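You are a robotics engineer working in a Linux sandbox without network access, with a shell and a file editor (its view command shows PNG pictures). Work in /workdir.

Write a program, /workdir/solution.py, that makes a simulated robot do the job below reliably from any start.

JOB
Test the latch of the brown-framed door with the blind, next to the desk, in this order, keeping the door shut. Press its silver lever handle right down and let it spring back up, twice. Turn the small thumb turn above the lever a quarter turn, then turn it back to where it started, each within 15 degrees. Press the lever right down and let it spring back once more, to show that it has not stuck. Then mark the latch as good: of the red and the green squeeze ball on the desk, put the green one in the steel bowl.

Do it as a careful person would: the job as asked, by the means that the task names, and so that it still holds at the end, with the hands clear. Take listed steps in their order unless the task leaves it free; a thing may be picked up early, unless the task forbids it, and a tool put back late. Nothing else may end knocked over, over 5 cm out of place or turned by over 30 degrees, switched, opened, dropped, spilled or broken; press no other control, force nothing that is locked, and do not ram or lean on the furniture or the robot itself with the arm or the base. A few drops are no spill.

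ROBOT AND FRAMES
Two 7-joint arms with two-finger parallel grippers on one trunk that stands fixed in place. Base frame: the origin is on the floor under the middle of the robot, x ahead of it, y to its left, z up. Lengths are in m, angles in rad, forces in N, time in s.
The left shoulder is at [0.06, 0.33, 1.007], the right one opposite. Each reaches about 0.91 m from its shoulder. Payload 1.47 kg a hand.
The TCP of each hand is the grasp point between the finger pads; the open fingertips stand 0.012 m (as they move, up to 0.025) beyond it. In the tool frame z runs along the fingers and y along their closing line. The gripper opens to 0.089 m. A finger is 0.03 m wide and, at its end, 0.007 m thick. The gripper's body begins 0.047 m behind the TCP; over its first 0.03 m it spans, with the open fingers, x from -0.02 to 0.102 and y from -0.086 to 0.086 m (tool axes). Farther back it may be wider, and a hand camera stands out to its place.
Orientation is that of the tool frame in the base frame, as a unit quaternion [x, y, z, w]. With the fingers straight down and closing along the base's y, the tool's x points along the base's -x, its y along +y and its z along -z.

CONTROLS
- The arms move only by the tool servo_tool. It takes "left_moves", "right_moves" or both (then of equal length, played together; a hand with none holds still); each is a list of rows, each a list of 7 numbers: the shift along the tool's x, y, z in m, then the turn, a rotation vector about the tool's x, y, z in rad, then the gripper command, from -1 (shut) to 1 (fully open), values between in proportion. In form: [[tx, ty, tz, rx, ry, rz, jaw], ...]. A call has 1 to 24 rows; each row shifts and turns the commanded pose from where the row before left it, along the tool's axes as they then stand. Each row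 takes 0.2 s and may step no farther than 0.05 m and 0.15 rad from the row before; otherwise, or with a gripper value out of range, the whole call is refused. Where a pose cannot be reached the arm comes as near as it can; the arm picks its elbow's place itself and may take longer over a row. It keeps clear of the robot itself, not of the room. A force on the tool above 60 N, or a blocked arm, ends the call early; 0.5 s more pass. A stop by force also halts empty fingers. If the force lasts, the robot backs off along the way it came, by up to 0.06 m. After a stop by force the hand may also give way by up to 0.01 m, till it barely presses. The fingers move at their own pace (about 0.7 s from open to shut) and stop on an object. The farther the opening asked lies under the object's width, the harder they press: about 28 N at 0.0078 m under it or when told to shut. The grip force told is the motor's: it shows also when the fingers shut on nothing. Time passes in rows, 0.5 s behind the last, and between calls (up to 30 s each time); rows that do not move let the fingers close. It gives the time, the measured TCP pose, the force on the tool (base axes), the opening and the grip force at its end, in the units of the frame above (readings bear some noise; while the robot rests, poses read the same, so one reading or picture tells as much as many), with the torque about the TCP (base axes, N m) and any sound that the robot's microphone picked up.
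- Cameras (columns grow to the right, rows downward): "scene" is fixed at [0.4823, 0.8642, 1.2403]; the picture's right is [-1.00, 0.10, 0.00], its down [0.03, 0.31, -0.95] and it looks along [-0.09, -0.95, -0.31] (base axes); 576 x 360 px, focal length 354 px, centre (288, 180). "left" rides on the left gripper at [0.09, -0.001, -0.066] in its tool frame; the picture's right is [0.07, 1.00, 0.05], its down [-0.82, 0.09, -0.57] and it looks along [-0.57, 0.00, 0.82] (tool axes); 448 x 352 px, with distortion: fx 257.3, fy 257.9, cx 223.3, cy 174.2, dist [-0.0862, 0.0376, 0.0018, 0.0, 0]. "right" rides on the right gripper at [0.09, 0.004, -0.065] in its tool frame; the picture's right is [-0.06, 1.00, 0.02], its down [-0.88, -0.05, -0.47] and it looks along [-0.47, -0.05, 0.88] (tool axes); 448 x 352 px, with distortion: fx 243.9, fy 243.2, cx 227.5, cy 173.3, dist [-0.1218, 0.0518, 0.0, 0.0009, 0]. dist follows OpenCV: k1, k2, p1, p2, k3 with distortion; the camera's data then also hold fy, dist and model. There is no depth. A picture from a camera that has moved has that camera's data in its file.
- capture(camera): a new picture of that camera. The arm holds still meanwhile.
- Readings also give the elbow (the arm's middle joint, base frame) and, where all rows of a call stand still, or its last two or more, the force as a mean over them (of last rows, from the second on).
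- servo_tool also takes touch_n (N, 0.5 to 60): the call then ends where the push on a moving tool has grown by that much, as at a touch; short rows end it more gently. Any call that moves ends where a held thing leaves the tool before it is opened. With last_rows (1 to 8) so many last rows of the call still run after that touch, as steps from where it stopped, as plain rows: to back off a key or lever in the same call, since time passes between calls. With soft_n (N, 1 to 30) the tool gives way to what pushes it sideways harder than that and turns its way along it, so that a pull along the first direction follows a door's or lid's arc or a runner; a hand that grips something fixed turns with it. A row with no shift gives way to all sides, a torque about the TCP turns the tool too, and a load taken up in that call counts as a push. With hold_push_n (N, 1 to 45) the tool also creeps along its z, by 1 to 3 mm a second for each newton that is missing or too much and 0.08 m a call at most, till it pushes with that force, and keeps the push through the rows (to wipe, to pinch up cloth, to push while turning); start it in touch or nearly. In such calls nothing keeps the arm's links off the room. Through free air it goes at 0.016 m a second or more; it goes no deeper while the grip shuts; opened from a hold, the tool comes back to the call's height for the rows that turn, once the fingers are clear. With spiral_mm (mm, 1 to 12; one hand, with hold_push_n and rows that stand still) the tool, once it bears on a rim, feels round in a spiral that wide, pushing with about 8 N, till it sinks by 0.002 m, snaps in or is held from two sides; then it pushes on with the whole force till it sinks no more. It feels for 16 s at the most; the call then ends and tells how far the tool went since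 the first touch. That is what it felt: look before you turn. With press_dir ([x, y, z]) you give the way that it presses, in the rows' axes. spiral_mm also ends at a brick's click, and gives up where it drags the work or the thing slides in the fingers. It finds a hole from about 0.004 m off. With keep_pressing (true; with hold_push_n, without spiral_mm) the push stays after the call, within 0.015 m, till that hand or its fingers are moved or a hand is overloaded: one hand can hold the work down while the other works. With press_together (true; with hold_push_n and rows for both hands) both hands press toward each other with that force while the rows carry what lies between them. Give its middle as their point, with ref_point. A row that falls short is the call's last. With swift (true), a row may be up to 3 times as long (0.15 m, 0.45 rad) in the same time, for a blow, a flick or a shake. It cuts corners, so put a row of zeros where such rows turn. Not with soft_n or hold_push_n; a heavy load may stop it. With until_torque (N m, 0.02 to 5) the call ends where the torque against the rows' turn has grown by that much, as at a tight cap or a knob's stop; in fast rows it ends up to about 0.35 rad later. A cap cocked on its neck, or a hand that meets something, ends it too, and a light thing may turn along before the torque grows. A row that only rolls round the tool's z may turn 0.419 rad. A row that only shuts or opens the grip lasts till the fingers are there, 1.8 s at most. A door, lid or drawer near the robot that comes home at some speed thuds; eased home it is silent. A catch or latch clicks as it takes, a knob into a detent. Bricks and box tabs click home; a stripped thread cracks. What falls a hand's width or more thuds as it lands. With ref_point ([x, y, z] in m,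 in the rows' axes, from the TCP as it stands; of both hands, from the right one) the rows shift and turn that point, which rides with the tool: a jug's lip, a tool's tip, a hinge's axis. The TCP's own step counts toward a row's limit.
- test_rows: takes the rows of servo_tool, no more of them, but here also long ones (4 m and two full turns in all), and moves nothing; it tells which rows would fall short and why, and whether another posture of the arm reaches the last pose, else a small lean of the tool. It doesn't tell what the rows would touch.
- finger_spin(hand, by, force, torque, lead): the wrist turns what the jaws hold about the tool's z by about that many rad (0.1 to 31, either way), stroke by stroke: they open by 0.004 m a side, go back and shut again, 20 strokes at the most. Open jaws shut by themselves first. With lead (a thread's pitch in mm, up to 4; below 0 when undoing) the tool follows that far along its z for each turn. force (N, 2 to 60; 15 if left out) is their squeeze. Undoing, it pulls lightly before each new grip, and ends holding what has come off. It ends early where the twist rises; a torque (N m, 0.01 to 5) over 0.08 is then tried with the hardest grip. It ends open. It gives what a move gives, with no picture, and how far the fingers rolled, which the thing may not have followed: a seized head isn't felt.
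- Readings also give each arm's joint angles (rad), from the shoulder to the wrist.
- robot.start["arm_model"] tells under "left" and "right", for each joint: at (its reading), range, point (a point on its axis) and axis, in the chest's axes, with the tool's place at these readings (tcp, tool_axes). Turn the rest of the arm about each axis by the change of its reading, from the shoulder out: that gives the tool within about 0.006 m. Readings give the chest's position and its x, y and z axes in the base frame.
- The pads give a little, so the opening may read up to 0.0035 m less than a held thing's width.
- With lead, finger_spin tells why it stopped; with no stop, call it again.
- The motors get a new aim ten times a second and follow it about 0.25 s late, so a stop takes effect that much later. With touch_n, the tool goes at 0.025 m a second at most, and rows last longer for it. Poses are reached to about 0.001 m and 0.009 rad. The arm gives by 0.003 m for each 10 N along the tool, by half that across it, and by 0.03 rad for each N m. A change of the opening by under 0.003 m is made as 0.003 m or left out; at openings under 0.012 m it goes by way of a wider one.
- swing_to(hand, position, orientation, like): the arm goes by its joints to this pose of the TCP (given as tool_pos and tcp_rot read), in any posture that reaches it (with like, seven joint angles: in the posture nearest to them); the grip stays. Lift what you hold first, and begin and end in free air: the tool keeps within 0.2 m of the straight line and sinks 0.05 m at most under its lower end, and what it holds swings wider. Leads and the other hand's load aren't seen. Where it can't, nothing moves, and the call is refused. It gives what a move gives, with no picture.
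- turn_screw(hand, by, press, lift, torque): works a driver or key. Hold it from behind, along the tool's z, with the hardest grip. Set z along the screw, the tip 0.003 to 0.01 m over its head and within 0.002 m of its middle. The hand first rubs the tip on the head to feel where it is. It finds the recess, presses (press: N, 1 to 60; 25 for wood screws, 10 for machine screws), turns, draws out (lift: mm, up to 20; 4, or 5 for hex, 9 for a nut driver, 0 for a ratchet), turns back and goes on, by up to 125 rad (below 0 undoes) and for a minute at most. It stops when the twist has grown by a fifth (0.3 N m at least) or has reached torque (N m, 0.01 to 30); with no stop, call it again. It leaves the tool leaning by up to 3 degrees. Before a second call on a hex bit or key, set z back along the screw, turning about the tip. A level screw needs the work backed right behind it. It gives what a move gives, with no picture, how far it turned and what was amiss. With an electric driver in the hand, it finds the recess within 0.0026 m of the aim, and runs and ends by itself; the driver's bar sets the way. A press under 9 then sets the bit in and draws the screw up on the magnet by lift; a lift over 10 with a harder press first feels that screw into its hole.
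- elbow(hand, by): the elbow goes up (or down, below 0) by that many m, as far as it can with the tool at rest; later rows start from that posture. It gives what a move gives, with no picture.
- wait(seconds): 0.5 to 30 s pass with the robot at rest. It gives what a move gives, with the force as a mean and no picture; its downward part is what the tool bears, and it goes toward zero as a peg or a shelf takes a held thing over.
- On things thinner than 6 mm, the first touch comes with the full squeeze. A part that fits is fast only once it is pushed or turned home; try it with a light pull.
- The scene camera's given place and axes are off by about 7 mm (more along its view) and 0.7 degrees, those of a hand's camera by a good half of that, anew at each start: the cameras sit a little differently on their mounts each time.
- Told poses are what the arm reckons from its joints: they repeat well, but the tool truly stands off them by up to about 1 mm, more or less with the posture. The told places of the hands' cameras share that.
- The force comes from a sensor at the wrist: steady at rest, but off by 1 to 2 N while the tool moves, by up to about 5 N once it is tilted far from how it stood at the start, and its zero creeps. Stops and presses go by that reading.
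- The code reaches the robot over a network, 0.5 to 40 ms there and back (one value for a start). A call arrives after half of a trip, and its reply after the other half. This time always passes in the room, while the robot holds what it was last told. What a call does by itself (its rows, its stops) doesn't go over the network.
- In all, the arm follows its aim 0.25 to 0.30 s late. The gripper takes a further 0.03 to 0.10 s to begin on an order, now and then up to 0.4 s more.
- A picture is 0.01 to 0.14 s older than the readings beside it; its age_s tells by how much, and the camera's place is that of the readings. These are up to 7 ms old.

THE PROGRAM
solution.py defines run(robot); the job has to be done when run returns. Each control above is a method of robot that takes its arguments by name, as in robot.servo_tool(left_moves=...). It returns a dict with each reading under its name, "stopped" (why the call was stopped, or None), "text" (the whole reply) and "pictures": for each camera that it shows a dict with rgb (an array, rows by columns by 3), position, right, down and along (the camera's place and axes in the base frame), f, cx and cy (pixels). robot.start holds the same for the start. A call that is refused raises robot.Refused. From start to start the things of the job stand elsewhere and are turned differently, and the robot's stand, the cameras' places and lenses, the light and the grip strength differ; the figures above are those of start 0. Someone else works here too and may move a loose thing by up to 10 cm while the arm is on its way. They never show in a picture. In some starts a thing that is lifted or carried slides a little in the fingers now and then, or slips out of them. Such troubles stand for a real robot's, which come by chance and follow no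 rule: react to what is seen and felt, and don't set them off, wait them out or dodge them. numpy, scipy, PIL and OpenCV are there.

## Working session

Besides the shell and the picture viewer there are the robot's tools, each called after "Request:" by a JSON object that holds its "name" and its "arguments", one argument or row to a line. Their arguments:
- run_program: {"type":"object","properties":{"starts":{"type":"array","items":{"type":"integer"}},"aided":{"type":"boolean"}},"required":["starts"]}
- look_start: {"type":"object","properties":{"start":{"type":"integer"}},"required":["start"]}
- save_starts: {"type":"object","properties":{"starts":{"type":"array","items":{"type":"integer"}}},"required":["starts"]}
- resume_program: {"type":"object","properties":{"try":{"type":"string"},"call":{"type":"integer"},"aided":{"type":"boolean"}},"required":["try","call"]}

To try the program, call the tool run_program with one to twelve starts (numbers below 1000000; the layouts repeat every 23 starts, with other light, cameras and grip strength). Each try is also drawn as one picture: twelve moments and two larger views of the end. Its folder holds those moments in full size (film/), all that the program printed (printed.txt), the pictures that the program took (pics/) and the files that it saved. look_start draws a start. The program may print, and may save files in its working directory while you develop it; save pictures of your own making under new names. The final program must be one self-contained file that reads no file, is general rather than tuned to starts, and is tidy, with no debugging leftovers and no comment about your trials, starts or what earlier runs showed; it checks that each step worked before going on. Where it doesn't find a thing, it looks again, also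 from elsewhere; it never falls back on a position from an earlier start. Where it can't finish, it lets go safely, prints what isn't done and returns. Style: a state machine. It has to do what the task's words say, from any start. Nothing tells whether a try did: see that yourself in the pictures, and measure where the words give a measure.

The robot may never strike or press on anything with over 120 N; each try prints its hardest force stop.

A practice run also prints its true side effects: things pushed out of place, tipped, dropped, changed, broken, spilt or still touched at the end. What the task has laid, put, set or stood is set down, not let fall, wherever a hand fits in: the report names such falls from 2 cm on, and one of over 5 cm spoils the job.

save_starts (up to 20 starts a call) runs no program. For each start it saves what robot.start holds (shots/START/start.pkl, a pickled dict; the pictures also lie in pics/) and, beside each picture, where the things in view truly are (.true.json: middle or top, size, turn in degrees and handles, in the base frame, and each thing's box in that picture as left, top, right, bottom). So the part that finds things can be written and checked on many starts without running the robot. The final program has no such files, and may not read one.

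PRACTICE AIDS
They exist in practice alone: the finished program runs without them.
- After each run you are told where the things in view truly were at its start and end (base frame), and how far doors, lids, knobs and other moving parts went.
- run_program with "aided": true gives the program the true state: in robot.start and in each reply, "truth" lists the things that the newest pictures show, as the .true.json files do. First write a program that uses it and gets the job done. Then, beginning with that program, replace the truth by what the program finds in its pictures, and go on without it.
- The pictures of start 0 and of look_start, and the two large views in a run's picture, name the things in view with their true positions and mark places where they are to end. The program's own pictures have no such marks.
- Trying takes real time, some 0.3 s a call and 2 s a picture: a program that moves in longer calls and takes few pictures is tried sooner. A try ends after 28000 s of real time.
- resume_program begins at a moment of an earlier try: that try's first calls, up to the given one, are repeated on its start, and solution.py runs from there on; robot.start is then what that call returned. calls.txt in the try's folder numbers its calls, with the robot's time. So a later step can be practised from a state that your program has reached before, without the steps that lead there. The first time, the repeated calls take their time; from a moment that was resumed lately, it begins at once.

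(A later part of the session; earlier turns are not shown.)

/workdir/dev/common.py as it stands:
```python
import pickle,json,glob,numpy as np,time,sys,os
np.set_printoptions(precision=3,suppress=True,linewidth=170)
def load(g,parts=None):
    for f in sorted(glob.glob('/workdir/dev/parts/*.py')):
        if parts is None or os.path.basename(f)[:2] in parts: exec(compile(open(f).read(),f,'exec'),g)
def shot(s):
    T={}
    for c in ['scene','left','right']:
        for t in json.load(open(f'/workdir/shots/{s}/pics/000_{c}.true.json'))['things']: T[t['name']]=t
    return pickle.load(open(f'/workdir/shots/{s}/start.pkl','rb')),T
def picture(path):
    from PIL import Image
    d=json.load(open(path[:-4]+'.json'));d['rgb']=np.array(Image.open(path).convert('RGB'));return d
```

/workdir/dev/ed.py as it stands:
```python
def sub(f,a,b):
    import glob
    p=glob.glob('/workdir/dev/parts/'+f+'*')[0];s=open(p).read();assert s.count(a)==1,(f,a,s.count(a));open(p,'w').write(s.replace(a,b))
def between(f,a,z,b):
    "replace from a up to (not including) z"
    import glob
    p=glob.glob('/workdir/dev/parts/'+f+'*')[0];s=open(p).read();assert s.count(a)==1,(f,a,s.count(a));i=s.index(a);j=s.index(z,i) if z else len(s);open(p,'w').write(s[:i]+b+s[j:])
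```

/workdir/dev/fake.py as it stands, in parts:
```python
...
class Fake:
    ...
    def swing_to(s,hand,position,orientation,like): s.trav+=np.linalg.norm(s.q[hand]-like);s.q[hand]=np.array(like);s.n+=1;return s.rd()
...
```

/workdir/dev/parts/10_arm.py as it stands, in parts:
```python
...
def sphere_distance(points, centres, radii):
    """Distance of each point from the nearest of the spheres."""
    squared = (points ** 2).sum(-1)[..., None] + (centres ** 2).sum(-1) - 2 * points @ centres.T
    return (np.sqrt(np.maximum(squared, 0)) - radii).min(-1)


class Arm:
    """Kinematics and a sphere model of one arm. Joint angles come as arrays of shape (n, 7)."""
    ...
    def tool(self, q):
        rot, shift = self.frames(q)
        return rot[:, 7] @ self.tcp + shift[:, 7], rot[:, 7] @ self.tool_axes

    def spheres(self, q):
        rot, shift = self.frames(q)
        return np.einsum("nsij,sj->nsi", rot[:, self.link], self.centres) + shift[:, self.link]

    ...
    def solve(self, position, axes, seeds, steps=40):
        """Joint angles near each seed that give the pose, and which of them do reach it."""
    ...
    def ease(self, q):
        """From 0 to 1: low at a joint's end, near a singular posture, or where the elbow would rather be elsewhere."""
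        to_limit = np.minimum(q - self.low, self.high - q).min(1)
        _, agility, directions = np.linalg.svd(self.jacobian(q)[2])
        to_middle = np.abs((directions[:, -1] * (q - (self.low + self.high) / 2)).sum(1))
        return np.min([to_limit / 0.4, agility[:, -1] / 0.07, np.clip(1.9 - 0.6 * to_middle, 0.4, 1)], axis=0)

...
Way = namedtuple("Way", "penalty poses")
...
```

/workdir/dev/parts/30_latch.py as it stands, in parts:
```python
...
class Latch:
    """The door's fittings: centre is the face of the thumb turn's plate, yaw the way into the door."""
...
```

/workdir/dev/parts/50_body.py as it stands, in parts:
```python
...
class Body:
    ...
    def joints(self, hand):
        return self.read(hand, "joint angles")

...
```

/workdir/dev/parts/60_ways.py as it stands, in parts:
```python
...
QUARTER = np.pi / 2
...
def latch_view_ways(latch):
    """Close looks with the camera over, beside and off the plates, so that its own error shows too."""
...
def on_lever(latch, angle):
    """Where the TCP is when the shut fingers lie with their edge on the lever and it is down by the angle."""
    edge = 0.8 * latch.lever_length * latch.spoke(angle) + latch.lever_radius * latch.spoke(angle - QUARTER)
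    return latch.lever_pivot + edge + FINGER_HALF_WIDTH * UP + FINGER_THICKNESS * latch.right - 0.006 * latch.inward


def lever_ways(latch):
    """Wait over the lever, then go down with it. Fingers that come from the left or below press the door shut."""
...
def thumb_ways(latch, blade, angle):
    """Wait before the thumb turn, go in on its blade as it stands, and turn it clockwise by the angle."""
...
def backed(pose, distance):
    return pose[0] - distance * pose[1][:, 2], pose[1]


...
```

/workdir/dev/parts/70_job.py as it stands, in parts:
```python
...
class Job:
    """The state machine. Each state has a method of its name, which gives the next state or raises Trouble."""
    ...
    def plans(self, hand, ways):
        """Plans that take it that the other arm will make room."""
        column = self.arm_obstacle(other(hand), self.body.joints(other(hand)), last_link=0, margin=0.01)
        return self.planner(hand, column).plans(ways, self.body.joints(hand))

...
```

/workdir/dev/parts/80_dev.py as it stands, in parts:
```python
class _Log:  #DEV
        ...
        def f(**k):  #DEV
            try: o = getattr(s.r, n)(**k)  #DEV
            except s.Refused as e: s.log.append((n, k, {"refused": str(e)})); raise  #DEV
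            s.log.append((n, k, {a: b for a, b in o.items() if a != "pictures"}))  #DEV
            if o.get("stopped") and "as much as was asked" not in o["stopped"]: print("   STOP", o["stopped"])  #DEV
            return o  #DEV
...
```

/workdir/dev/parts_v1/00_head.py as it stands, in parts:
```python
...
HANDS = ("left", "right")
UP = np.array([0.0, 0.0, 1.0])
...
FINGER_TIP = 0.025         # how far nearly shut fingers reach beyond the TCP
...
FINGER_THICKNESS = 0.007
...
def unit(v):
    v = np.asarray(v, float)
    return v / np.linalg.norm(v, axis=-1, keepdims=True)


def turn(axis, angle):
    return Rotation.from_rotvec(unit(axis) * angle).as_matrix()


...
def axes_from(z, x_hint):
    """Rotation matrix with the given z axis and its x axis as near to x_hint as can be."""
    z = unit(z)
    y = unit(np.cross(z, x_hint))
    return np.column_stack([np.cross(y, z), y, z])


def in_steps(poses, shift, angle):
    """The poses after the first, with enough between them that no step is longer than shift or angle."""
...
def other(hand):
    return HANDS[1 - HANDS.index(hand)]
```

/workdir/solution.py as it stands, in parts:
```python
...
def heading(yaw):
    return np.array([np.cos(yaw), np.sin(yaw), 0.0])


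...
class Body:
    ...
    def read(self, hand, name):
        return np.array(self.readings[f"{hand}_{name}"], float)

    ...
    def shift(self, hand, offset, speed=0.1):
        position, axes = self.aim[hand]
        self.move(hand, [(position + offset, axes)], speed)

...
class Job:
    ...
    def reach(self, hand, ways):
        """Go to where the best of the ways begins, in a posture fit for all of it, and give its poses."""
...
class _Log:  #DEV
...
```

Request:
{"name": "run_program", "arguments": {
  "starts": [16,19,1,11]
}}

```text
start 16: the program ran to its end; ended at 179 s after 118 calls; force stops 0; side effects: none; picture: runs/012_start16/film.png
truly, at the start (base frame, m): courtyard door lever middle [0.283, -0.402, 1.014], turned to -0.0 degrees (shut 0.0, open 40.0); courtyard door thumb turn middle [0.362, -0.401, 1.078], turned to -0.0 degrees (shut 0.0, open 90.0); green squeeze ball middle [0.336, 0.212, 0.771]; steel finger bath bowl middle [0.5, 0.17, 0.768], turned 34.0 degrees; courtyard door middle [0.132, -0.618, 1.103], turned to 0.0 degrees (shut 0.0, open 80.0)
truly, at the end (base frame, m): courtyard door lever middle [0.283, -0.402, 1.014], turned to -0.0 degrees (shut 0.0, open 40.0); courtyard door thumb turn middle [0.362, -0.401, 1.078], turned to -0.0 degrees (shut 0.0, open 90.0); green squeeze ball middle [0.336, 0.212, 0.771]; steel finger bath bowl middle [0.5, 0.17, 0.768], turned 34.0 degrees; courtyard door middle [0.132, -0.618, 1.103], turned to 0.0 degrees (shut 0.0, open 80.0)
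truly, parts that move: courtyard door lever turns from 0 (shut) to 40 (open) degrees: -0 at the start, -0 to -0 on the way, -0 at the end; courtyard door thumb turn turns from 0 (shut) to 90 (open) degrees: -0 at the start, -0 to -0 on the way, -0 at the end; courtyard door turns from 0 (shut) to 80 (open) degrees: 0 at the start, 0 to 0 on the way, 0 at the end
rough Thing(centre=array([ 0.33493771, -0.40701091,  1.07900122]), size=np.float64(0.06352193002894344)) -47.0
MEASURE_LATCH: the latch was not recognised from close by
rough Thing(centre=array([ 0.33639688, -0.40994002,  1.07887091]), size=np.float64(0.06321433767720475)) -47.5
Thumb turn at [ 0.3349 -0.4041  1.0792], standing at 0 degrees; the door faces -47.3 degrees.
FEEL_LEVER: the left arm has no free way to its next place
Thumb turn at [ 0.3346 -0.4049  1.0792], standing at 0 degrees; the door faces -47.3 degrees.
FEEL_LEVER: the left arm has no free way to its next place
Thumb turn at [ 0.3338 -0.4028  1.0794], standing at 0 degrees; the door faces -47.3 degrees.
FEEL_LEVER: the left arm has no free way to its next place
Thumb turn at [ 0.3349 -0.4044  1.0793], standing at -1 degrees; the door faces -47.3 degrees.
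FEEL_LEVER: the left arm has no free way to its next place
Thumb turn at [ 0.3349 -0.4077  1.0798], standing at 0 degrees; the door faces -47.1 degrees.
FEEL_LEVER: the right arm has no free way to its next place
Not done: first press of the lever; second press of the lever; quarter turn of the thumb turn; turning the thumb turn back; last press of the lever; putting the green ball in the bowl.

start 19: the program ran to its end; ended at 205 s after 153 calls; force stops 0; side effects: none; picture: runs/012_start19/film.png
truly, at the start (base frame, m): courtyard door lever middle [0.63, -0.21, 1.029], turned to -0.0 degrees (shut 0.0, open 40.0); courtyard door thumb turn middle [0.711, -0.196, 1.095], turned to -0.0 degrees (shut 0.0, open 90.0); green squeeze ball middle [0.586, 0.432, 0.782]; steel finger bath bowl middle [0.809, 0.305, 0.78], turned 35.0 degrees; courtyard door middle [0.509, -0.456, 1.12], turned to 0.0 degrees (shut 0.0, open 80.0); door blind wand middle [0.354, -0.575, 1.705], turned to 0.0 degrees (shut 0.0, open 180.0)
truly, at the end (base frame, m): courtyard door lever middle [0.63, -0.21, 1.029], turned to -0.0 degrees (shut 0.0, open 40.0); courtyard door thumb turn middle [0.711, -0.196, 1.095], turned to -0.0 degrees (shut 0.0, open 90.0); green squeeze ball middle [0.805, 0.307, 0.787]; steel finger bath bowl middle [0.808, 0.306, 0.78], turned 35.0 degrees; courtyard door middle [0.509, -0.456, 1.12], turned to 0.0 degrees (shut 0.0, open 80.0)
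truly, parts that move: courtyard door lever turns from 0 (shut) to 40 (open) degrees: -0 at the start, -0 to 40 on the way, -0 at the end; courtyard door thumb turn turns from 0 (shut) to 90 (open) degrees: -0 at the start, -0 to 88.9 on the way, -0 at the end; courtyard door turns from 0 (shut) to 80 (open) degrees: 0 at the start, 0 to 0 on the way, 0 at the end; door blind wand turns from 0 (shut) to 180 (open) degrees: 0 at the start, 0 to 0 on the way, 0 at the end; right desk drawer slides from 0 (shut) to 325 (open) mm: -0 at the start, -0 to -0 on the way, -0 at the end
rough Thing(centre=array([ 0.68312925, -0.20657971,  1.09211242]), size=np.float64(0.06838695890671162)) -38.75
replan
Thumb turn at [ 0.6858 -0.2087  1.0951], standing at -1 degrees; the door faces -38.5 degrees.
felt -0.0017
First press of the lever: stop felt at 42 degrees and 14 N.
The lever is seen back at 5 degrees.
Second press of the lever: stop felt at 42 degrees and 9 N.
The lever is seen back at -3 degrees.
touch 0.0019667554672160355
Quarter turn of the thumb turn: turned by 89 degrees.
Turning the thumb turn back: seen 0 degrees from where it started.
Last press of the lever: stop felt at 42 degrees and 9 N.
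The lever is seen back at -4 degrees.
Green ball at [0.586 0.435 0.776], bowl's rim at [0.811 0.305 0.804].
grip 0.0477 3.5
lowered 0.0006
The ball lies 3 mm from the middle of the bowl.
Done: the latch is tested and the green ball lies in the bowl.

start 1: the program ran to its end; ended at 204 s after 139 calls; force stops 0; side effects: none; picture: runs/012_start1/film.png
truly, at the start (base frame, m): courtyard door lever middle [0.373, -0.39, 0.928], turned to -0.0 degrees (shut 0.0, open 40.0); courtyard door thumb turn middle [0.451, -0.385, 0.988], turned to -0.0 degrees (shut 0.0, open 90.0); green squeeze ball middle [0.387, 0.227, 0.708]; steel finger bath bowl middle [0.644, 0.087, 0.702], turned -5.0 degrees; courtyard door middle [0.236, -0.615, 1.01], turned to 0.0 degrees (shut 0.0, open 80.0); door blind wand middle [0.077, -0.715, 1.536], turned to 0.0 degrees (shut 0.0, open 180.0)
truly, at the end (base frame, m): courtyard door lever middle [0.372, -0.389, 0.928], turned to -0.0 degrees (shut 0.0, open 40.0); courtyard door thumb turn middle [0.45, -0.384, 0.988], turned to -0.0 degrees (shut 0.0, open 90.0); green squeeze ball middle [0.646, 0.084, 0.712]; steel finger bath bowl middle [0.644, 0.087, 0.702], turned -5.0 degrees; red squeeze ball middle [0.489, 0.334, 0.708]
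truly, parts that move: courtyard door lever turns from 0 (shut) to 40 (open) degrees: -0 at the start, -0 to 40 on the way, -0 at the end; courtyard door thumb turn turns from 0 (shut) to 90 (open) degrees: -0 at the start, -0 to 89.8 on the way, -0 at the end; courtyard door turns from 0 (shut) to 80 (open) degrees: 0 at the start, 0 to 0.2 on the way, 0.1 at the end; door blind wand turns from 0 (shut) to 180 (open) degrees: 0 at the start, 0 to 0 on the way, 0 at the end; right desk drawer slides from 0 (shut) to 312 (open) mm: -0 at the start, -0 to -0 on the way, -0 at the end
rough Thing(centre=array([ 0.42680955, -0.38843093,  0.98924357]), size=np.float64(0.06342405052633106)) -44.0
Thumb turn at [ 0.4256 -0.3922  0.9875], standing at 0 degrees; the door faces -44.3 degrees.
felt 0.0024
First press of the lever: stop felt at 41 degrees and 30 N.
The lever is seen back at -1 degrees.
Second press of the lever: stop felt at 41 degrees and 32 N.
The lever is seen back at 2 degrees.
touch 6.257514626895068e-05
Quarter turn of the thumb turn: turned by 90 degrees.
Turning the thumb turn back: seen 0 degrees from where it started.
Last press of the lever: stop felt at 41 degrees and 30 N.
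The lever is seen back at 0 degrees.
Green ball at [0.388 0.228 0.706], bowl's rim at [0.647 0.086 0.719].
grip 0.0447 3.4
lowered 0.0001
The ball lies 10 mm from the middle of the bowl.
Done: the latch is tested and the green ball lies in the bowl.

start 11: the program ran to its end; ended at 195 s after 145 calls; force stops 0; side effects: none; picture: runs/012_start11/film.png
truly, at the start (base frame, m): courtyard door lever middle [0.411, -0.544, 1.026], turned to -0.0 degrees (shut 0.0, open 40.0); courtyard door thumb turn middle [0.49, -0.536, 1.091], turned to -0.0 degrees (shut 0.0, open 90.0); green squeeze ball middle [0.41, 0.071, 0.782]; steel finger bath bowl middle [0.605, -0.026, 0.777], turned 0.0 degrees
truly, at the end (base frame, m): green squeeze ball middle [0.6, -0.029, 0.785]; steel finger bath bowl middle [0.605, -0.026, 0.777], turned 0.0 degrees; red squeeze ball middle [0.509, 0.181, 0.782]
truly, parts that move: courtyard door lever turns from 0 (shut) to 40 (open) degrees: -0 at the start, -0 to 40 on the way, -0 at the end; courtyard door thumb turn turns from 0 (shut) to 90 (open) degrees: -0 at the start, -0 to 90 on the way, 0.3 at the end; courtyard door turns from 0 (shut) to 80 (open) degrees: 0 at the start, 0 to 0 on the way, 0 at the end; right desk drawer slides from 0 (shut) to 311 (open) mm: 0 at the start, 0 to 0 on the way, 0 at the end
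rough Thing(centre=array([ 0.47029107, -0.55979932,  1.0871742 ]), size=np.float64(0.06781840015927997)) -41.75
Thumb turn at [ 0.4629 -0.5423  1.0908], standing at 1 degrees; the door faces -42.3 degrees.
next plan
felt 0.0041
First press of the lever: stop felt at 41 degrees and 19 N.
The lever is seen back at -3 degrees.
Second press of the lever: stop felt at 41 degrees and 17 N.
The lever is seen back at -3 degrees.
touch 0.00015450128197961986
   STOP stopped in row 22 (right hand): the torque grew by the amount asked; the commanded pose is now the measured one
Quarter turn of the thumb turn: turned by 89 degrees.
Turning the thumb turn back: seen 0 degrees from where it started.
Last press of the lever: stop felt at 41 degrees and 13 N.
The lever is seen back at -3 degrees.
Green ball at [0.406 0.069 0.78 ], bowl's rim at [ 0.599 -0.026  0.799].
grip 0.044 3.1
lowered 0.0012
The ball lies 4 mm from the middle of the bowl.
Done: the latch is tested and the green ball lies in the bowl.
```

View /workdir/runs/012_start16/film.png

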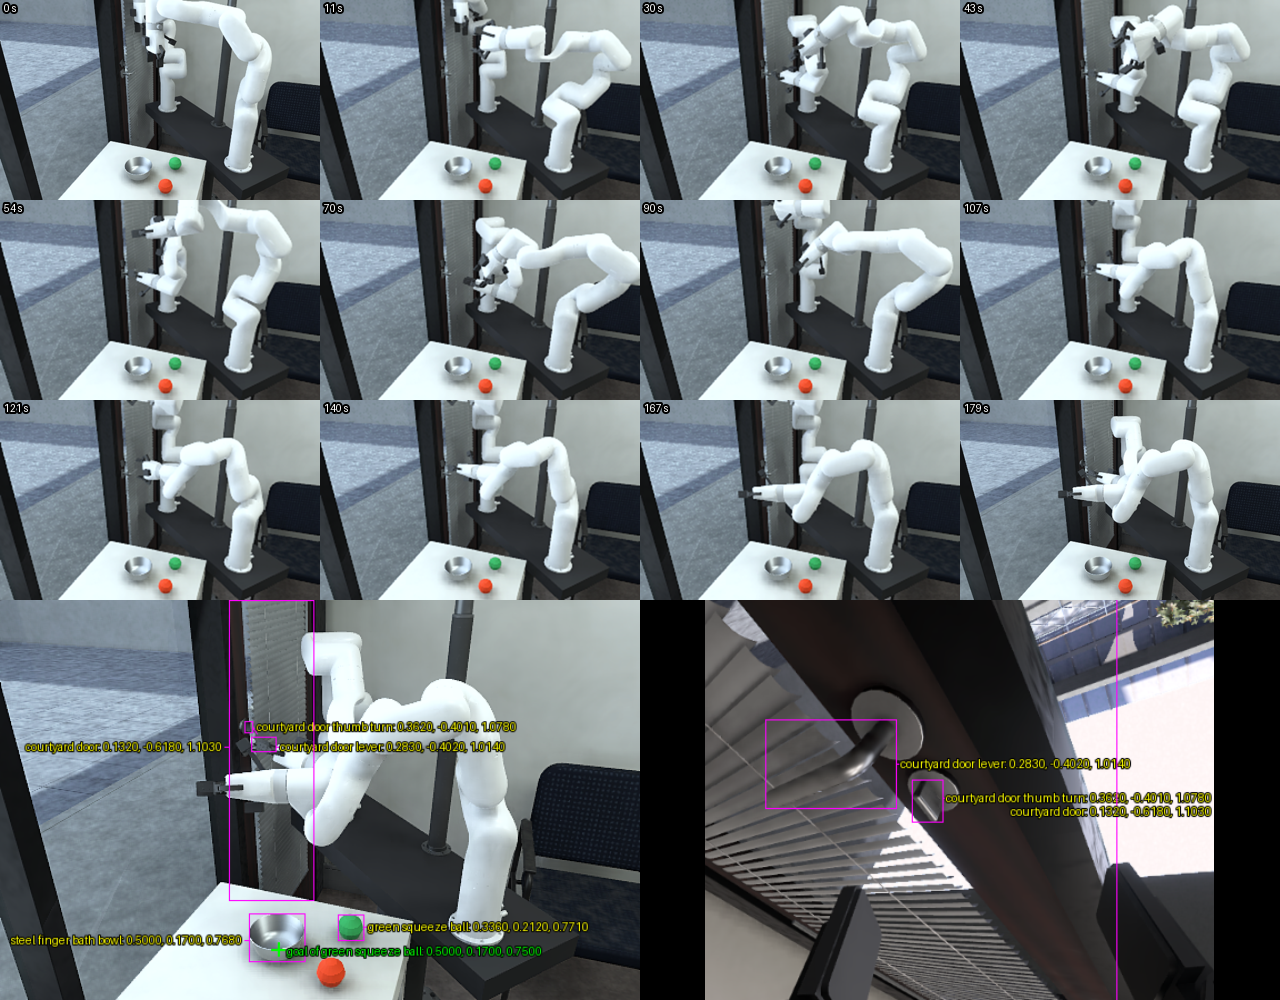

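```bash
cd /workdir/dev; cat > ana.py <<'E'
# summary of a logged run: swing deviations, servo drift, clearances
from common import *
load(globals())
def ana(d,verbose):
    log=pickle.load(open(d+'/log.pkl','rb'));st=log[0][2];arms={h:Arm(h,st) for h in HANDS};prev=st;state='';ns=0;out=[]
    for i,(n,k,o) in enumerate(log[1:]):
        if n=='note':
            a=k['a']
            if k['what']=='state': state=a[0]
            if verbose and k['what'] in('state','merits'): print(prev['t'],a)
            if verbose and k['what']=='reach':
                h=a[0];m,Q,P=a[1];print('  reach',h,'%.2f'%m,Q[0].round(2),'ease %.2f'%arms[h].ease(Q).min(),'z',P[0][1][:,2].round(2),'x',P[0][1][:,0].round(2),'swings',ns);ns=0
            if verbose>1 and k['what']=='press': print('    ',(np.array(a)*[1e3,1e3,1e3,57.3,1,1e3]).round(1))
            continue
        if n=='swing_to':
            ns+=1;h=k['hand'];like=np.array(k['like']);a=arms[h];b=arms[other(h)];c=a.spheres(like[None])[0]
            oth=(sphere_distance(c,b.spheres(np.array([prev[other(h)+'_joint angles']]))[0],b.radii)-a.radii)[a.link>0].min()
            if 'refused' in o: print(d[-12:],state,'REFUSED',h,like.round(2),'oth %.3f'%oth,o['refused'][:80]);continue
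            q=np.array(o[h+'_joint angles']);dd=np.linalg.norm(a.spheres(q[None])[0]-c,axis=-1).max()
            if dd>.04: print(d[-12:],state,'off',h,like.round(2),'D %.2f dd %.3f oth %.3f ease %.2f'%(np.linalg.norm(q-like),dd,oth,a.ease(like[None])[0]))
        if n=='servo_tool' and verbose:
            h=[h for h in HANDS if h+'_moves' in k][0];a=arms[h];q=np.array([prev[h+'_joint angles']]);q1=np.array([o[h+'_joint angles']])
            for pose in in_steps(list(zip(*a.tool(np.vstack([q,q1])))),.01,.05): q=a.solve(*pose,q)[0]
            dd=np.linalg.norm(a.spheres(q)-a.spheres(q1),axis=-1).max()
            if dd>.02: print('    servo drift rows',len(k[h+'_moves']),'dd %.3f'%dd,(q1-q)[0].round(2))
        if 't' in o: prev=o
if __name__=='__main__':
    for d in sys.argv[2:]: ana(d,int(sys.argv[1]))
E
export OMP_NUM_THREADS=1 OPENBLAS_NUM_THREADS=1; python3 ana.py 1 ../runs/012_start16 ../runs/012_start11 | cut -c1-190
```

```text
0.0 ['FIND_DOOR', 'left']
  reach left 1.82 [ 0.25 -1.08  0.31  2.61  2.09  0.53 -1.78] ease 1.00 z [ 0.6  -0.79  0.13] x [-0.08  0.1   0.99] swings 4
  reach left 1.76 [-0.45 -0.93  0.54  2.21  1.1   1.68  1.73] ease 1.00 z [ 0.06 -0.62 -0.78] x [-0.05  0.78 -0.62] swings 7
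16.4 ['MEASURE_LATCH', 'left']
16.4 [{'left': -inf, 'right': np.float64(-0.012681813039650769)}]
  reach right 1.05 [ 1.61 -0.2  -0.36  2.62 -0.93  2.22 -0.51] ease 0.97 z [ 0.39 -0.92  0.1 ] x [ 0.04 -0.09 -1.  ] swings 5
39.5 ['FIND_DOOR', 'right']
  reach left 1.78 [-0.35 -0.81  0.26  2.56 -1.17 -1.16  1.31] ease 1.00 z [ 0.6  -0.79  0.11] x [-0.07  0.09  0.99] swings 5
  reach left 1.85 [-0.1  -0.41  0.41  1.85 -2.53 -1.04 -0.7 ] ease 1.00 z [ 0.44 -0.52 -0.73] x [-0.45  0.57 -0.69] swings 4
  reach left 1.76 [ 0.72 -0.58  0.23  1.86 -0.19  1.36 -2.6 ] ease 1.00 z [ 0.51 -0.19 -0.84] x [-0.77  0.33 -0.55] swings 5
  reach left 1.78 [ 0.82 -1.07 -0.55  2.79  1.58  0.89 -2.05] ease 0.92 z [ 0.14 -0.96  0.24] x [-0.04  0.24  0.97] swings 4
  reach left 1.87 [ 0.9  -0.69  0.11  2.45 -0.29  0.63 -2.65] ease 1.00 z [ 0.57 -0.45 -0.69] x [-0.53  0.45 -0.72] swings 5
71.5 ['MEASURE_LATCH', 'right']
71.5 [{'left': -inf, 'right': -inf}]
  reach left 1.72 [ 0.69  0.4   0.69  2.19  0.22 -0.89 -0.38] ease 1.00 z [ 0.38 -0.92 -0.1 ] x [ 0.04 -0.09  1.  ] swings 12
106.5 ['FEEL_LEVER', 'left']
106.5 ['MEASURE_LATCH', 'left']
106.5 [{'left': -inf, 'right': -inf}]
  reach left 1.88 [ 0.78  0.36  0.57  2.22  0.2  -0.89 -0.31] ease 1.00 z [ 0.38 -0.92 -0.1 ] x [ 0.04 -0.09  1.  ] swings 1
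123.2 ['FEEL_LEVER', 'left']
123.2 ['MEASURE_LATCH', 'left']
123.2 [{'left': -inf, 'right': -inf}]
  reach left 1.88 [ 0.84  0.35  0.49  2.22  0.19 -0.89 -0.27] ease 1.00 z [ 0.38 -0.92 -0.1 ] x [ 0.04 -0.09  1.  ] swings 1
139.9 ['FEEL_LEVER', 'left']
139.9 ['MEASURE_LATCH', 'left']
139.9 [{'left': -inf, 'right': -inf}]
  reach left 1.88 [ 0.9   0.33  0.42  2.23  0.18 -0.89 -0.24] ease 1.00 z [ 0.38 -0.92 -0.1 ] x [ 0.04 -0.09  1.  ] swings 1
156.7 ['FEEL_LEVER', 'left']
156.7 ['MEASURE_LATCH', 'left']
156.7 [{'left': -inf, 'right': np.float64(-0.15584790938636678)}]
  reach right 1.16 [ 1.55 -0.19 -0.3   2.6  -0.93  2.21 -0.52] ease 1.00 z [ 0.38 -0.92  0.1 ] x [ 0.04 -0.09 -1.  ] swings 3
179.1 ['FEEL_LEVER', 'right']
0.0 ['FIND_DOOR', 'left']
  reach left 1.75 [ 0.67 -0.55 -0.35  1.97  0.93  1.27 -2.59] ease 1.00 z [ 0.03 -0.92 -0.39] x [-0.96 -0.14  0.26] swings 2
  reach left 1.75 [ 2.13 -0.69 -0.77  1.79  2.64 -1.09  0.04] ease 1.00 z [ 0.17 -0.67 -0.72] x [-0.19  0.7  -0.69] swings 6
12.6 ['MEASURE_LATCH', 'left']
12.6 [{'left': -inf, 'right': np.float64(0.5571553223135981)}]
  reach right 1.18 [ 1.94  0.49 -1.62  2.59  1.75 -0.98 -0.6 ] ease 0.76 z [ 0.47 -0.88 -0.1 ] x [ 0.05 -0.09  1.  ] swings 7
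36.6 ['FEEL_LEVER', 'right']
/012_start11 FEEL_LEVER off right [ 1.8   0.93 -1.34  2.53  1.99 -0.83 -0.45] D 0.78 dd 0.136 oth 0.085 ease 1.00
/012_start11 FEEL_LEVER off right [ 1.81  1.17 -1.36  2.68  2.15 -0.55 -0.52] D 1.08 dd 0.190 oth 0.091 ease 0.82
/012_start11 FEEL_LEVER off right [ 1.81  1.41 -1.39  2.82  2.31 -0.26 -0.6 ] D 1.61 dd 0.268 oth 0.117 ease 0.69
/012_start11 FEEL_LEVER off right [ 1.63  1.04 -1.33  2.91  2.04 -0.66 -0.26] D 0.79 dd 0.154 oth 0.125 ease 0.63
/012_start11 FEEL_LEVER off right [ 1.81  1.4  -1.38  2.83  2.28 -0.27 -0.57] D 1.55 dd 0.259 oth 0.118 ease 0.72
  reach right 0.76 [ 1.81  1.4  -1.38  2.83  2.28 -0.27 -0.57] ease 0.66 z [ 0.4  -0.92  0.  ] x [0. 0. 1.] swings 5
51.3 ['PRESS_LEVER', 'right']
/012_start11 PRESS_LEVER REFUSED right [ 1.76  1.47 -1.81  2.96  2.08  0.03 -0.67] oth 0.130 it found no way there; nothing moved
/012_start11 PRESS_LEVER REFUSED right [ 1.68  1.82 -1.73  2.96  2.35  0.41 -0.85] oth 0.149 it found no way there; nothing moved
    servo drift rows 5 dd 0.037 [ 0.   -0.11 -0.06 -0.02  0.06 -0.08 -0.14]
  reach right 1.03 [ 1.68  1.82 -1.73  2.96  2.35  0.41 -0.85] ease 0.48 z [ 0.58 -0.82  0.  ] x [0. 0. 1.] swings 4
72.8 ['PRESS_LEVER', 'right']
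  reach right 1.14 [ 1.68  1.81 -1.74  2.96  2.35  0.41 -0.86] ease 0.47 z [ 0.58 -0.82  0.  ] x [0. 0. 1.] swings 1
89.0 ['TURN_THUMB', 'right']
  reach right 1.08 [ 0.81 -0.35 -0.58  3.01  0.98 -1.49 -0.44] ease 0.37 z [ 0.74 -0.67 -0.  ] x [-0.01 -0.01  1.  ] swings 8
115.6 ['RETURN_THUMB', 'right']
123.4 ['PRESS_LEVER', 'right']
  reach right 1.00 [ 0.55 -0.42 -0.64  3.03  0.88 -1.47 -0.51] ease 0.33 z [ 0.58 -0.82  0.  ] x [0. 0. 1.] swings 1
144.3 ['LEAVE_DOOR', 'right']
150.8 ['FIND_THINGS', 'right']
  reach left 1.78 [ 1.77 -0.51 -0.56  2.36  2.04 -1.11 -0.73] ease 1.00 z [ 0.69 -0.08 -0.72] x [0.57 0.68 0.47] swings 4
  reach left 1.96 [ 1.8  -0.01 -0.3   2.48  1.77 -1.1  -0.76] ease 1.00 z [ 0.88 -0.08 -0.47] x [ 0.46 -0.05  0.88] swings 1
155.7 ['PICK_BALL', 'right']
  reach left 1.67 [ 0.69 -0.07 -0.04  2.25 -0.    0.96 -2.62] ease 0.92 z [ 0.  0. -1.] x [-0.99  0.12  0.  ] swings 5
177.6 ['CARRY_BALL', 'left']
181.2 ['SET_BALL_DOWN', 'left']
193.1 ['CHECK_BALL', 'left']
```

```bash
cd /workdir/dev; python3 - <<'E'
from ed import *
between('60','def lever_ways(latch):','def thumb_ways(','''def lever_ways(latch):
    """Wait over the lever, then go down with it. Fingers that come from the left or below press the door shut."""
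    ways = []
    for (yaw, yaw_cost), (pitch, pitch_cost) in itertools.product(
            ((0, 0), (-0.22, 0.1), (-0.42, 0.25), (-0.6, 0.5), (0.2, 0.5)), ((0, 0), (0.15, 0.25), (-0.15, 0.35))):
        axes = turn(UP, yaw) @ turn(latch.right, pitch) @ axes_from(latch.inward, UP)
        top = on_lever(latch, 0)
        points = [top + 0.045 * UP - 0.025 * axes[:, 2], top + 0.018 * UP, on_lever(latch, 0.4), on_lever(latch, 0.85)]
        ways.append(Way(yaw_cost + pitch_cost, [(point, axes) for point in points]))
    return ways


def feeling_ways(latch):
    """Wait before the lever, touch its front with the shut fingertips, and go on as for a press."""
    ways = []
    for penalty, poses in lever_ways(latch):
        axes = poses[0][1]
        stand_off = latch.lever_radius + FINGER_THICKNESS * abs(axes[:, 1] @ latch.inward)
        tips = latch.lever_pivot + 0.6 * latch.lever_length * latch.right - stand_off * latch.inward
        touch = backed((tips, axes), FINGER_TIP)
        ways.append(Way(penalty, [backed(touch, 0.022), touch, *poses]))
    return ways


''')
E
cat > t17.py <<'E'
from fake import *
def setup(s):
    st,T=shot(s)
    L=T['courtyard door lever'];n=unit(L['axis']);P=np.array(L['pivot']);U=np.array(T['courtyard door thumb turn']['pivot']);u=np.cross(n,UP)
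    size=(np.array(L['handles'][0])-P)@u/.9
    j=Job(Fake(st));j.latch=Latch(U+.235*size*n,np.arctan2(n[1],n[0]),(U-P)[2],size);j.desk=T['steel finger bath bowl']['foot_top_z'][0]
    return j
def best(j,h,ways):
    p=j.plans(h,ways)
    if not p: return '    -     '
    pen=[w.penalty for w in ways if w.poses is p[0].poses][0]
    return '%.2f(%.2f)'%(p[0].merit+pen+.06*np.linalg.norm(p[0].postures[0]-j.body.joints(h)),pen)
if __name__=='__main__':
  for s in map(int,sys.argv[1:]):
    j=setup(s);la=j.latch;d=la.centre-j.body.arms['right'].points[0];t0=time.time()
    print('%2d out %.2f right %.2f z %.2f yaw %3.0f'%(s,d@la.inward,d@la.right,d[2],np.degrees(la.yaw)),*[h[0]+' '+' '.join(best(j,h,w) for w in (latch_view_ways(la),feeling_ways(la),thumb_ways(la,0,QUARTER))) for h in HANDS],'%.0fs'%(time.time()-t0),flush=True)
E
export OMP_NUM_THREADS=1 OPENBLAS_NUM_THREADS=1; python3 t17.py $(seq 0 9) > f1.txt & python3 t17.py $(seq 10 19) > f2.txt; wait; cat f1.txt f2.txt
```

```text
 0 out 0.33 right -0.20 z 0.07 yaw -44 l 2.00(0.10) 1.33(0.10) 2.00(0.00) r 1.70(0.10) 1.39(0.25) 1.77(0.00) 5s
 1 out 0.31 right -0.21 z -0.02 yaw -43 l 2.00(0.10) 1.49(0.10) 1.93(0.00) r 1.73(0.10) 1.37(0.25) 1.73(0.00) 4s
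 2 out 0.45 right -0.09 z 0.18 yaw -47 l     -          -          -      r 2.00(0.10) 1.06(0.10) 1.82(0.00) 4s
 3 out 0.29 right -0.24 z -0.01 yaw -38 l 2.00(0.00) 1.57(0.10) 2.00(0.00) r 1.66(0.00) 1.39(0.10) 1.72(0.00) 5s
 4 out 0.26 right -0.13 z 0.21 yaw -52 l 2.00(0.00) 1.40(0.10) 2.00(0.00) r 1.89(0.30) 1.11(0.25) 1.99(0.00) 5s
 5 out 0.27 right -0.15 z 0.23 yaw -48 l 2.00(0.00) 1.58(0.10) 2.00(0.00) r 1.82(0.20) 1.20(0.10) 1.89(0.20) 5s
 6 out 0.31 right -0.13 z 0.19 yaw -45 l 2.00(0.00) 1.40(0.10) 2.00(0.00) r 1.81(0.00) 1.17(0.45) 1.96(0.00) 4s
 7 out 0.66 right -0.07 z 0.17 yaw -38 l     -          -          -      r 2.00(0.00) 1.57(0.00) 1.91(0.00) 3s
 8 out 0.58 right -0.07 z 0.19 yaw -44 l     -          -          -      r 2.00(0.10) 1.52(0.10) 2.00(0.00) 3s
 9 out 0.42 right -0.19 z 0.25 yaw -42 l 2.00(0.00)     -          -      r 2.00(0.00) 1.26(0.10) 1.98(0.00) 4s
10 out 0.31 right -0.36 z 0.02 yaw -40 l 2.00(0.00) 1.57(0.00) 2.00(0.00) r 1.97(0.20) 1.57(0.00) 2.00(0.00) 4s
11 out 0.44 right -0.11 z 0.08 yaw -42 l 1.83(0.10)     -          -      r 1.67(0.10) 1.06(0.25) 1.46(0.20) 4s
12 out 0.37 right -0.15 z 0.26 yaw -44 l 2.00(0.00)     -          -      r 2.00(0.00) 1.32(0.25) 1.98(0.00) 3s
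13 out 0.33 right -0.11 z 0.27 yaw -46 l 2.00(0.00) 0.91(0.10) 1.61(0.00) r 1.96(0.00) 1.37(0.45) 1.99(0.00) 4s
14 out 0.75 right -0.23 z 0.21 yaw  -5 l 1.68(0.00)     -          -      r 2.00(0.00) 1.57(0.00) 1.99(0.00) 3s
15 out 0.76 right -0.20 z 0.23 yaw  -3 l 1.86(0.10)     -          -      r 2.00(0.00) 1.57(0.00) 1.95(0.00) 3s
16 out 0.24 right -0.15 z 0.07 yaw -47 l 2.00(0.10) 1.33(0.25) 2.00(0.00) r 1.87(0.70) 0.83(0.50)     -      5s
17 out 0.75 right -0.18 z 0.18 yaw  -4 l 1.83(0.10)     -          -      r 2.00(0.00) 1.57(0.00) 1.92(0.00) 4s
18 out 0.31 right -0.12 z 0.25 yaw -48 l 2.00(0.00) 1.36(0.10) 1.93(0.00) r 1.81(0.00) 1.16(0.25) 1.99(0.00) 4s
19 out 0.41 right -0.48 z 0.09 yaw -38 l 2.00(0.00) 1.57(0.00) 2.00(0.00) r 1.70(0.10) 1.57(0.00) 2.00(0.20) 4s
```

```bash
cd /workdir/dev; cat > exp5.py <<'E'
def run(robot):
    np.set_printoptions(precision=3,suppress=True,linewidth=200)
    r=_Log(robot);j=Job(r);b=j.body
    j.latch=Latch([0.827,-0.1634,1.2169],np.radians(-5),.073,.074);j.desk=.78
    h='left';arm=b.arms[h]
    def sw(q):
        p,R=(a[0] for a in arm.tool(q[None]))
        low=(arm.spheres(q[None])[0][:,2]-arm.radii);i=np.argmin(np.where(arm.link>0,low,9))
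        try:
            b.readings.update(r.swing_to(hand=h,position=p.tolist(),orientation=Rotation.from_matrix(R).as_quat().tolist(),like=q.tolist()));b.aim[h]=(p,R)
            print('lowest %.3f link %d'%(low[i],arm.link[i]),'D %.2f'%np.linalg.norm(b.joints(h)-q),b.read(h,'contact_force'),b.pose(h)[0]-p)
        except r.Refused as e: print('lowest %.3f link %d'%(low[i],arm.link[i]),e);return False
        return np.linalg.norm(b.read(h,'contact_force'))<10 and np.linalg.norm(b.pose(h)[0]-p)<.006
    for z,x in ((heading(-.2)+[0,0,.35],.62),(heading(-.2)+[0,0,-.5],.62),(-UP,.53)):
        axes=axes_from(z,UP+[.1,0,0]);p=np.array([x,.2,1.12 if z[2]>0 else .98])
        j.reach(h,[Way(0,[(p,axes)])])
        for i in range(30):
            low=(arm.spheres(b.joints(h)[None])[0][:,2]-arm.radii)[arm.link>0].min()
            p=p-UP*max(.005,.5*(low-.86))
            q,ok=arm.solve(p,axes,b.joints(h)[None])
            if not ok[0] or not sw(q[0]): break
        b.shift(h,.1*UP)
E
cat parts/*.py exp5.py > ../solution.py
```

```text
(no output)
```

Request:
{"name": "run_program", "arguments": {
  "starts": [14],
  "aided": true
}}

```text
start 14: the program ran to its end; ended at 54 s after 53 calls; force stops 0; side effects: none; picture: runs/013_start14/film.png
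truly, at the start (base frame, m): courtyard door lever middle [0.784, -0.2, 1.144], turned to -0.0 degrees (shut 0.0, open 40.0); courtyard door thumb turn middle [0.849, -0.139, 1.216], turned to -0.0 degrees (shut 0.0, open 90.0); green squeeze ball middle [0.361, 0.353, 0.872]; steel finger bath bowl middle [0.73, 0.41, 0.867], turned -9.0 degrees
truly, at the end (base frame, m): courtyard door thumb turn middle [0.849, -0.139, 1.216], turned to -0.0 degrees (shut 0.0, open 90.0); green squeeze ball middle [0.361, 0.353, 0.872]; steel finger bath bowl middle [0.73, 0.41, 0.867], turned -9.0 degrees; red squeeze ball middle [0.37, 0.527, 0.873]
truly, parts that move: courtyard door lever turns from 0 (shut) to 40 (open) degrees: -0 at the start, -0 to -0 on the way, -0 at the end; courtyard door thumb turn turns from 0 (shut) to 90 (open) degrees: -0 at the start, -0 to -0 on the way, -0 at the end; right desk drawer slides from 0 (shut) to 352 (open) mm: -0 at the start, -0 to -0 on the way, -0 at the end
lowest 0.899 link 3 D 0.06 [ 0.2 -0.2  0.1] [-0.    -0.     0.001]
lowest 0.883 link 5 D 0.05 [ 0.3 -0.2 -0.1] [-0.     0.     0.001]
lowest 0.870 link 5 D 0.04 [ 0.  -0.2  0. ] [-0.  0. -0.]
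lowest 0.864 link 5 D 0.09 [ 0.2 -0.1  0.1] [-0.  0.  0.]
lowest 0.862 link 5 D 0.06 [ 0.1 -0.2 -0.2] [-0.  0.  0.]
lowest 0.858 link 4 D 0.04 [0.2 0.  0. ] [-0.001  0.     0.   ]
lowest 0.852 link 5 D 0.03 [-0.1 -0.2  0. ] [-0. -0.  0.]
lowest 0.848 link 5 D 0.03 [ 0.3 -0.3 -0.2] [-0. -0.  0.]
lowest 0.844 link 4 D 0.01 [ 0.2 -0.1  0.1] [-0.  0. -0.]
lowest 0.839 link 5 D 0.01 [ 0.1 -0.1  0.1] [-0.001 -0.     0.   ]
lowest 0.833 link 5 D 0.01 [ 0.2 -0.1  0.1] [-0.001 -0.     0.004]
lowest 0.828 link 5 D 0.02 [ 0.  -0.2 -0.1] [-0.001 -0.001  0.011]
lowest 0.910 link 7 D 0.06 [ 0.  -0.1  0.2] [-0.  0. -0.]
lowest 0.885 link 7 D 0.03 [ 0.3 -0.2 -0.4] [-0. -0. -0.]
lowest 0.873 link 7 D 0.01 [-0.1 -0.3  0.2] [ 0. -0. -0.]
lowest 0.867 link 7 D 0.01 [ 0.  -0.2 -0.1] [-0.    -0.001  0.   ]
lowest 0.862 link 7 D 0.01 [ 0.  -0.4  0. ] [-0.  0. -0.]
lowest 0.857 link 7 D 0.01 [ 0.  -0.4 -0.1] [-0. -0. -0.]
lowest 0.852 link 7 D 0.01 [ 0.2 -0.4  0.1] [-0.    -0.001 -0.   ]
lowest 0.847 link 7 D 0.00 [ 0.1 -0.3  0.2] [-0.  0. -0.]
lowest 0.842 link 7 D 0.00 [ 0.2 -0.3  0.1] [-0.  0.  0.]
lowest 0.837 link 7 D 0.01 [-1.2  0.   5.2] [-0.     0.     0.003]
lowest 0.832 link 7 D 0.03 [-2.4  0.9 11.3] [0.    0.    0.007]
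lowest 0.907 link 7 D 0.06 [-0.2 -0.1  0.1] [-0.    -0.    -0.001]
lowest 0.884 link 7 D 0.07 [ 0.1 -0.4  0.1] [-0.001 -0.    -0.   ]
lowest 0.872 link 7 D 0.08 [-0.1 -0.2  0.2] [-0. -0. -0.]
lowest 0.866 link 7 D 0.08 [0.  0.  0.1] [-0. -0. -0.]
lowest 0.861 link 7 D 0.08 [ 0.2 -0.1  0.2] [ 0.    -0.     0.001]
lowest 0.856 link 7 D 0.08 [ 0.1 -0.2  0. ] [-0.001 -0.     0.   ]
lowest 0.851 link 7 D 0.08 [ 0.2 -0.2  0.4] [-0.  0. -0.]
lowest 0.846 link 7 D 0.08 [ 0.  -0.1  0.1] [0. 0. 0.]
lowest 0.841 link 7 D 0.08 [ 0.1 -0.1  0.2] [-0. -0.  0.]
lowest 0.836 link 7 D 0.08 [ 0.  -0.1  0.2] [ 0.    -0.    -0.001]
lowest 0.831 link 7 D 0.08 [0.1 0.  0.1] [ 0. -0. -0.]
lowest 0.826 link 7 D 0.07 [-0.8  0.1  1.4] [-0.     0.     0.001]
lowest 0.821 link 7 D 0.07 [-4.9  2.9 11. ] [0.    0.002 0.004]
```

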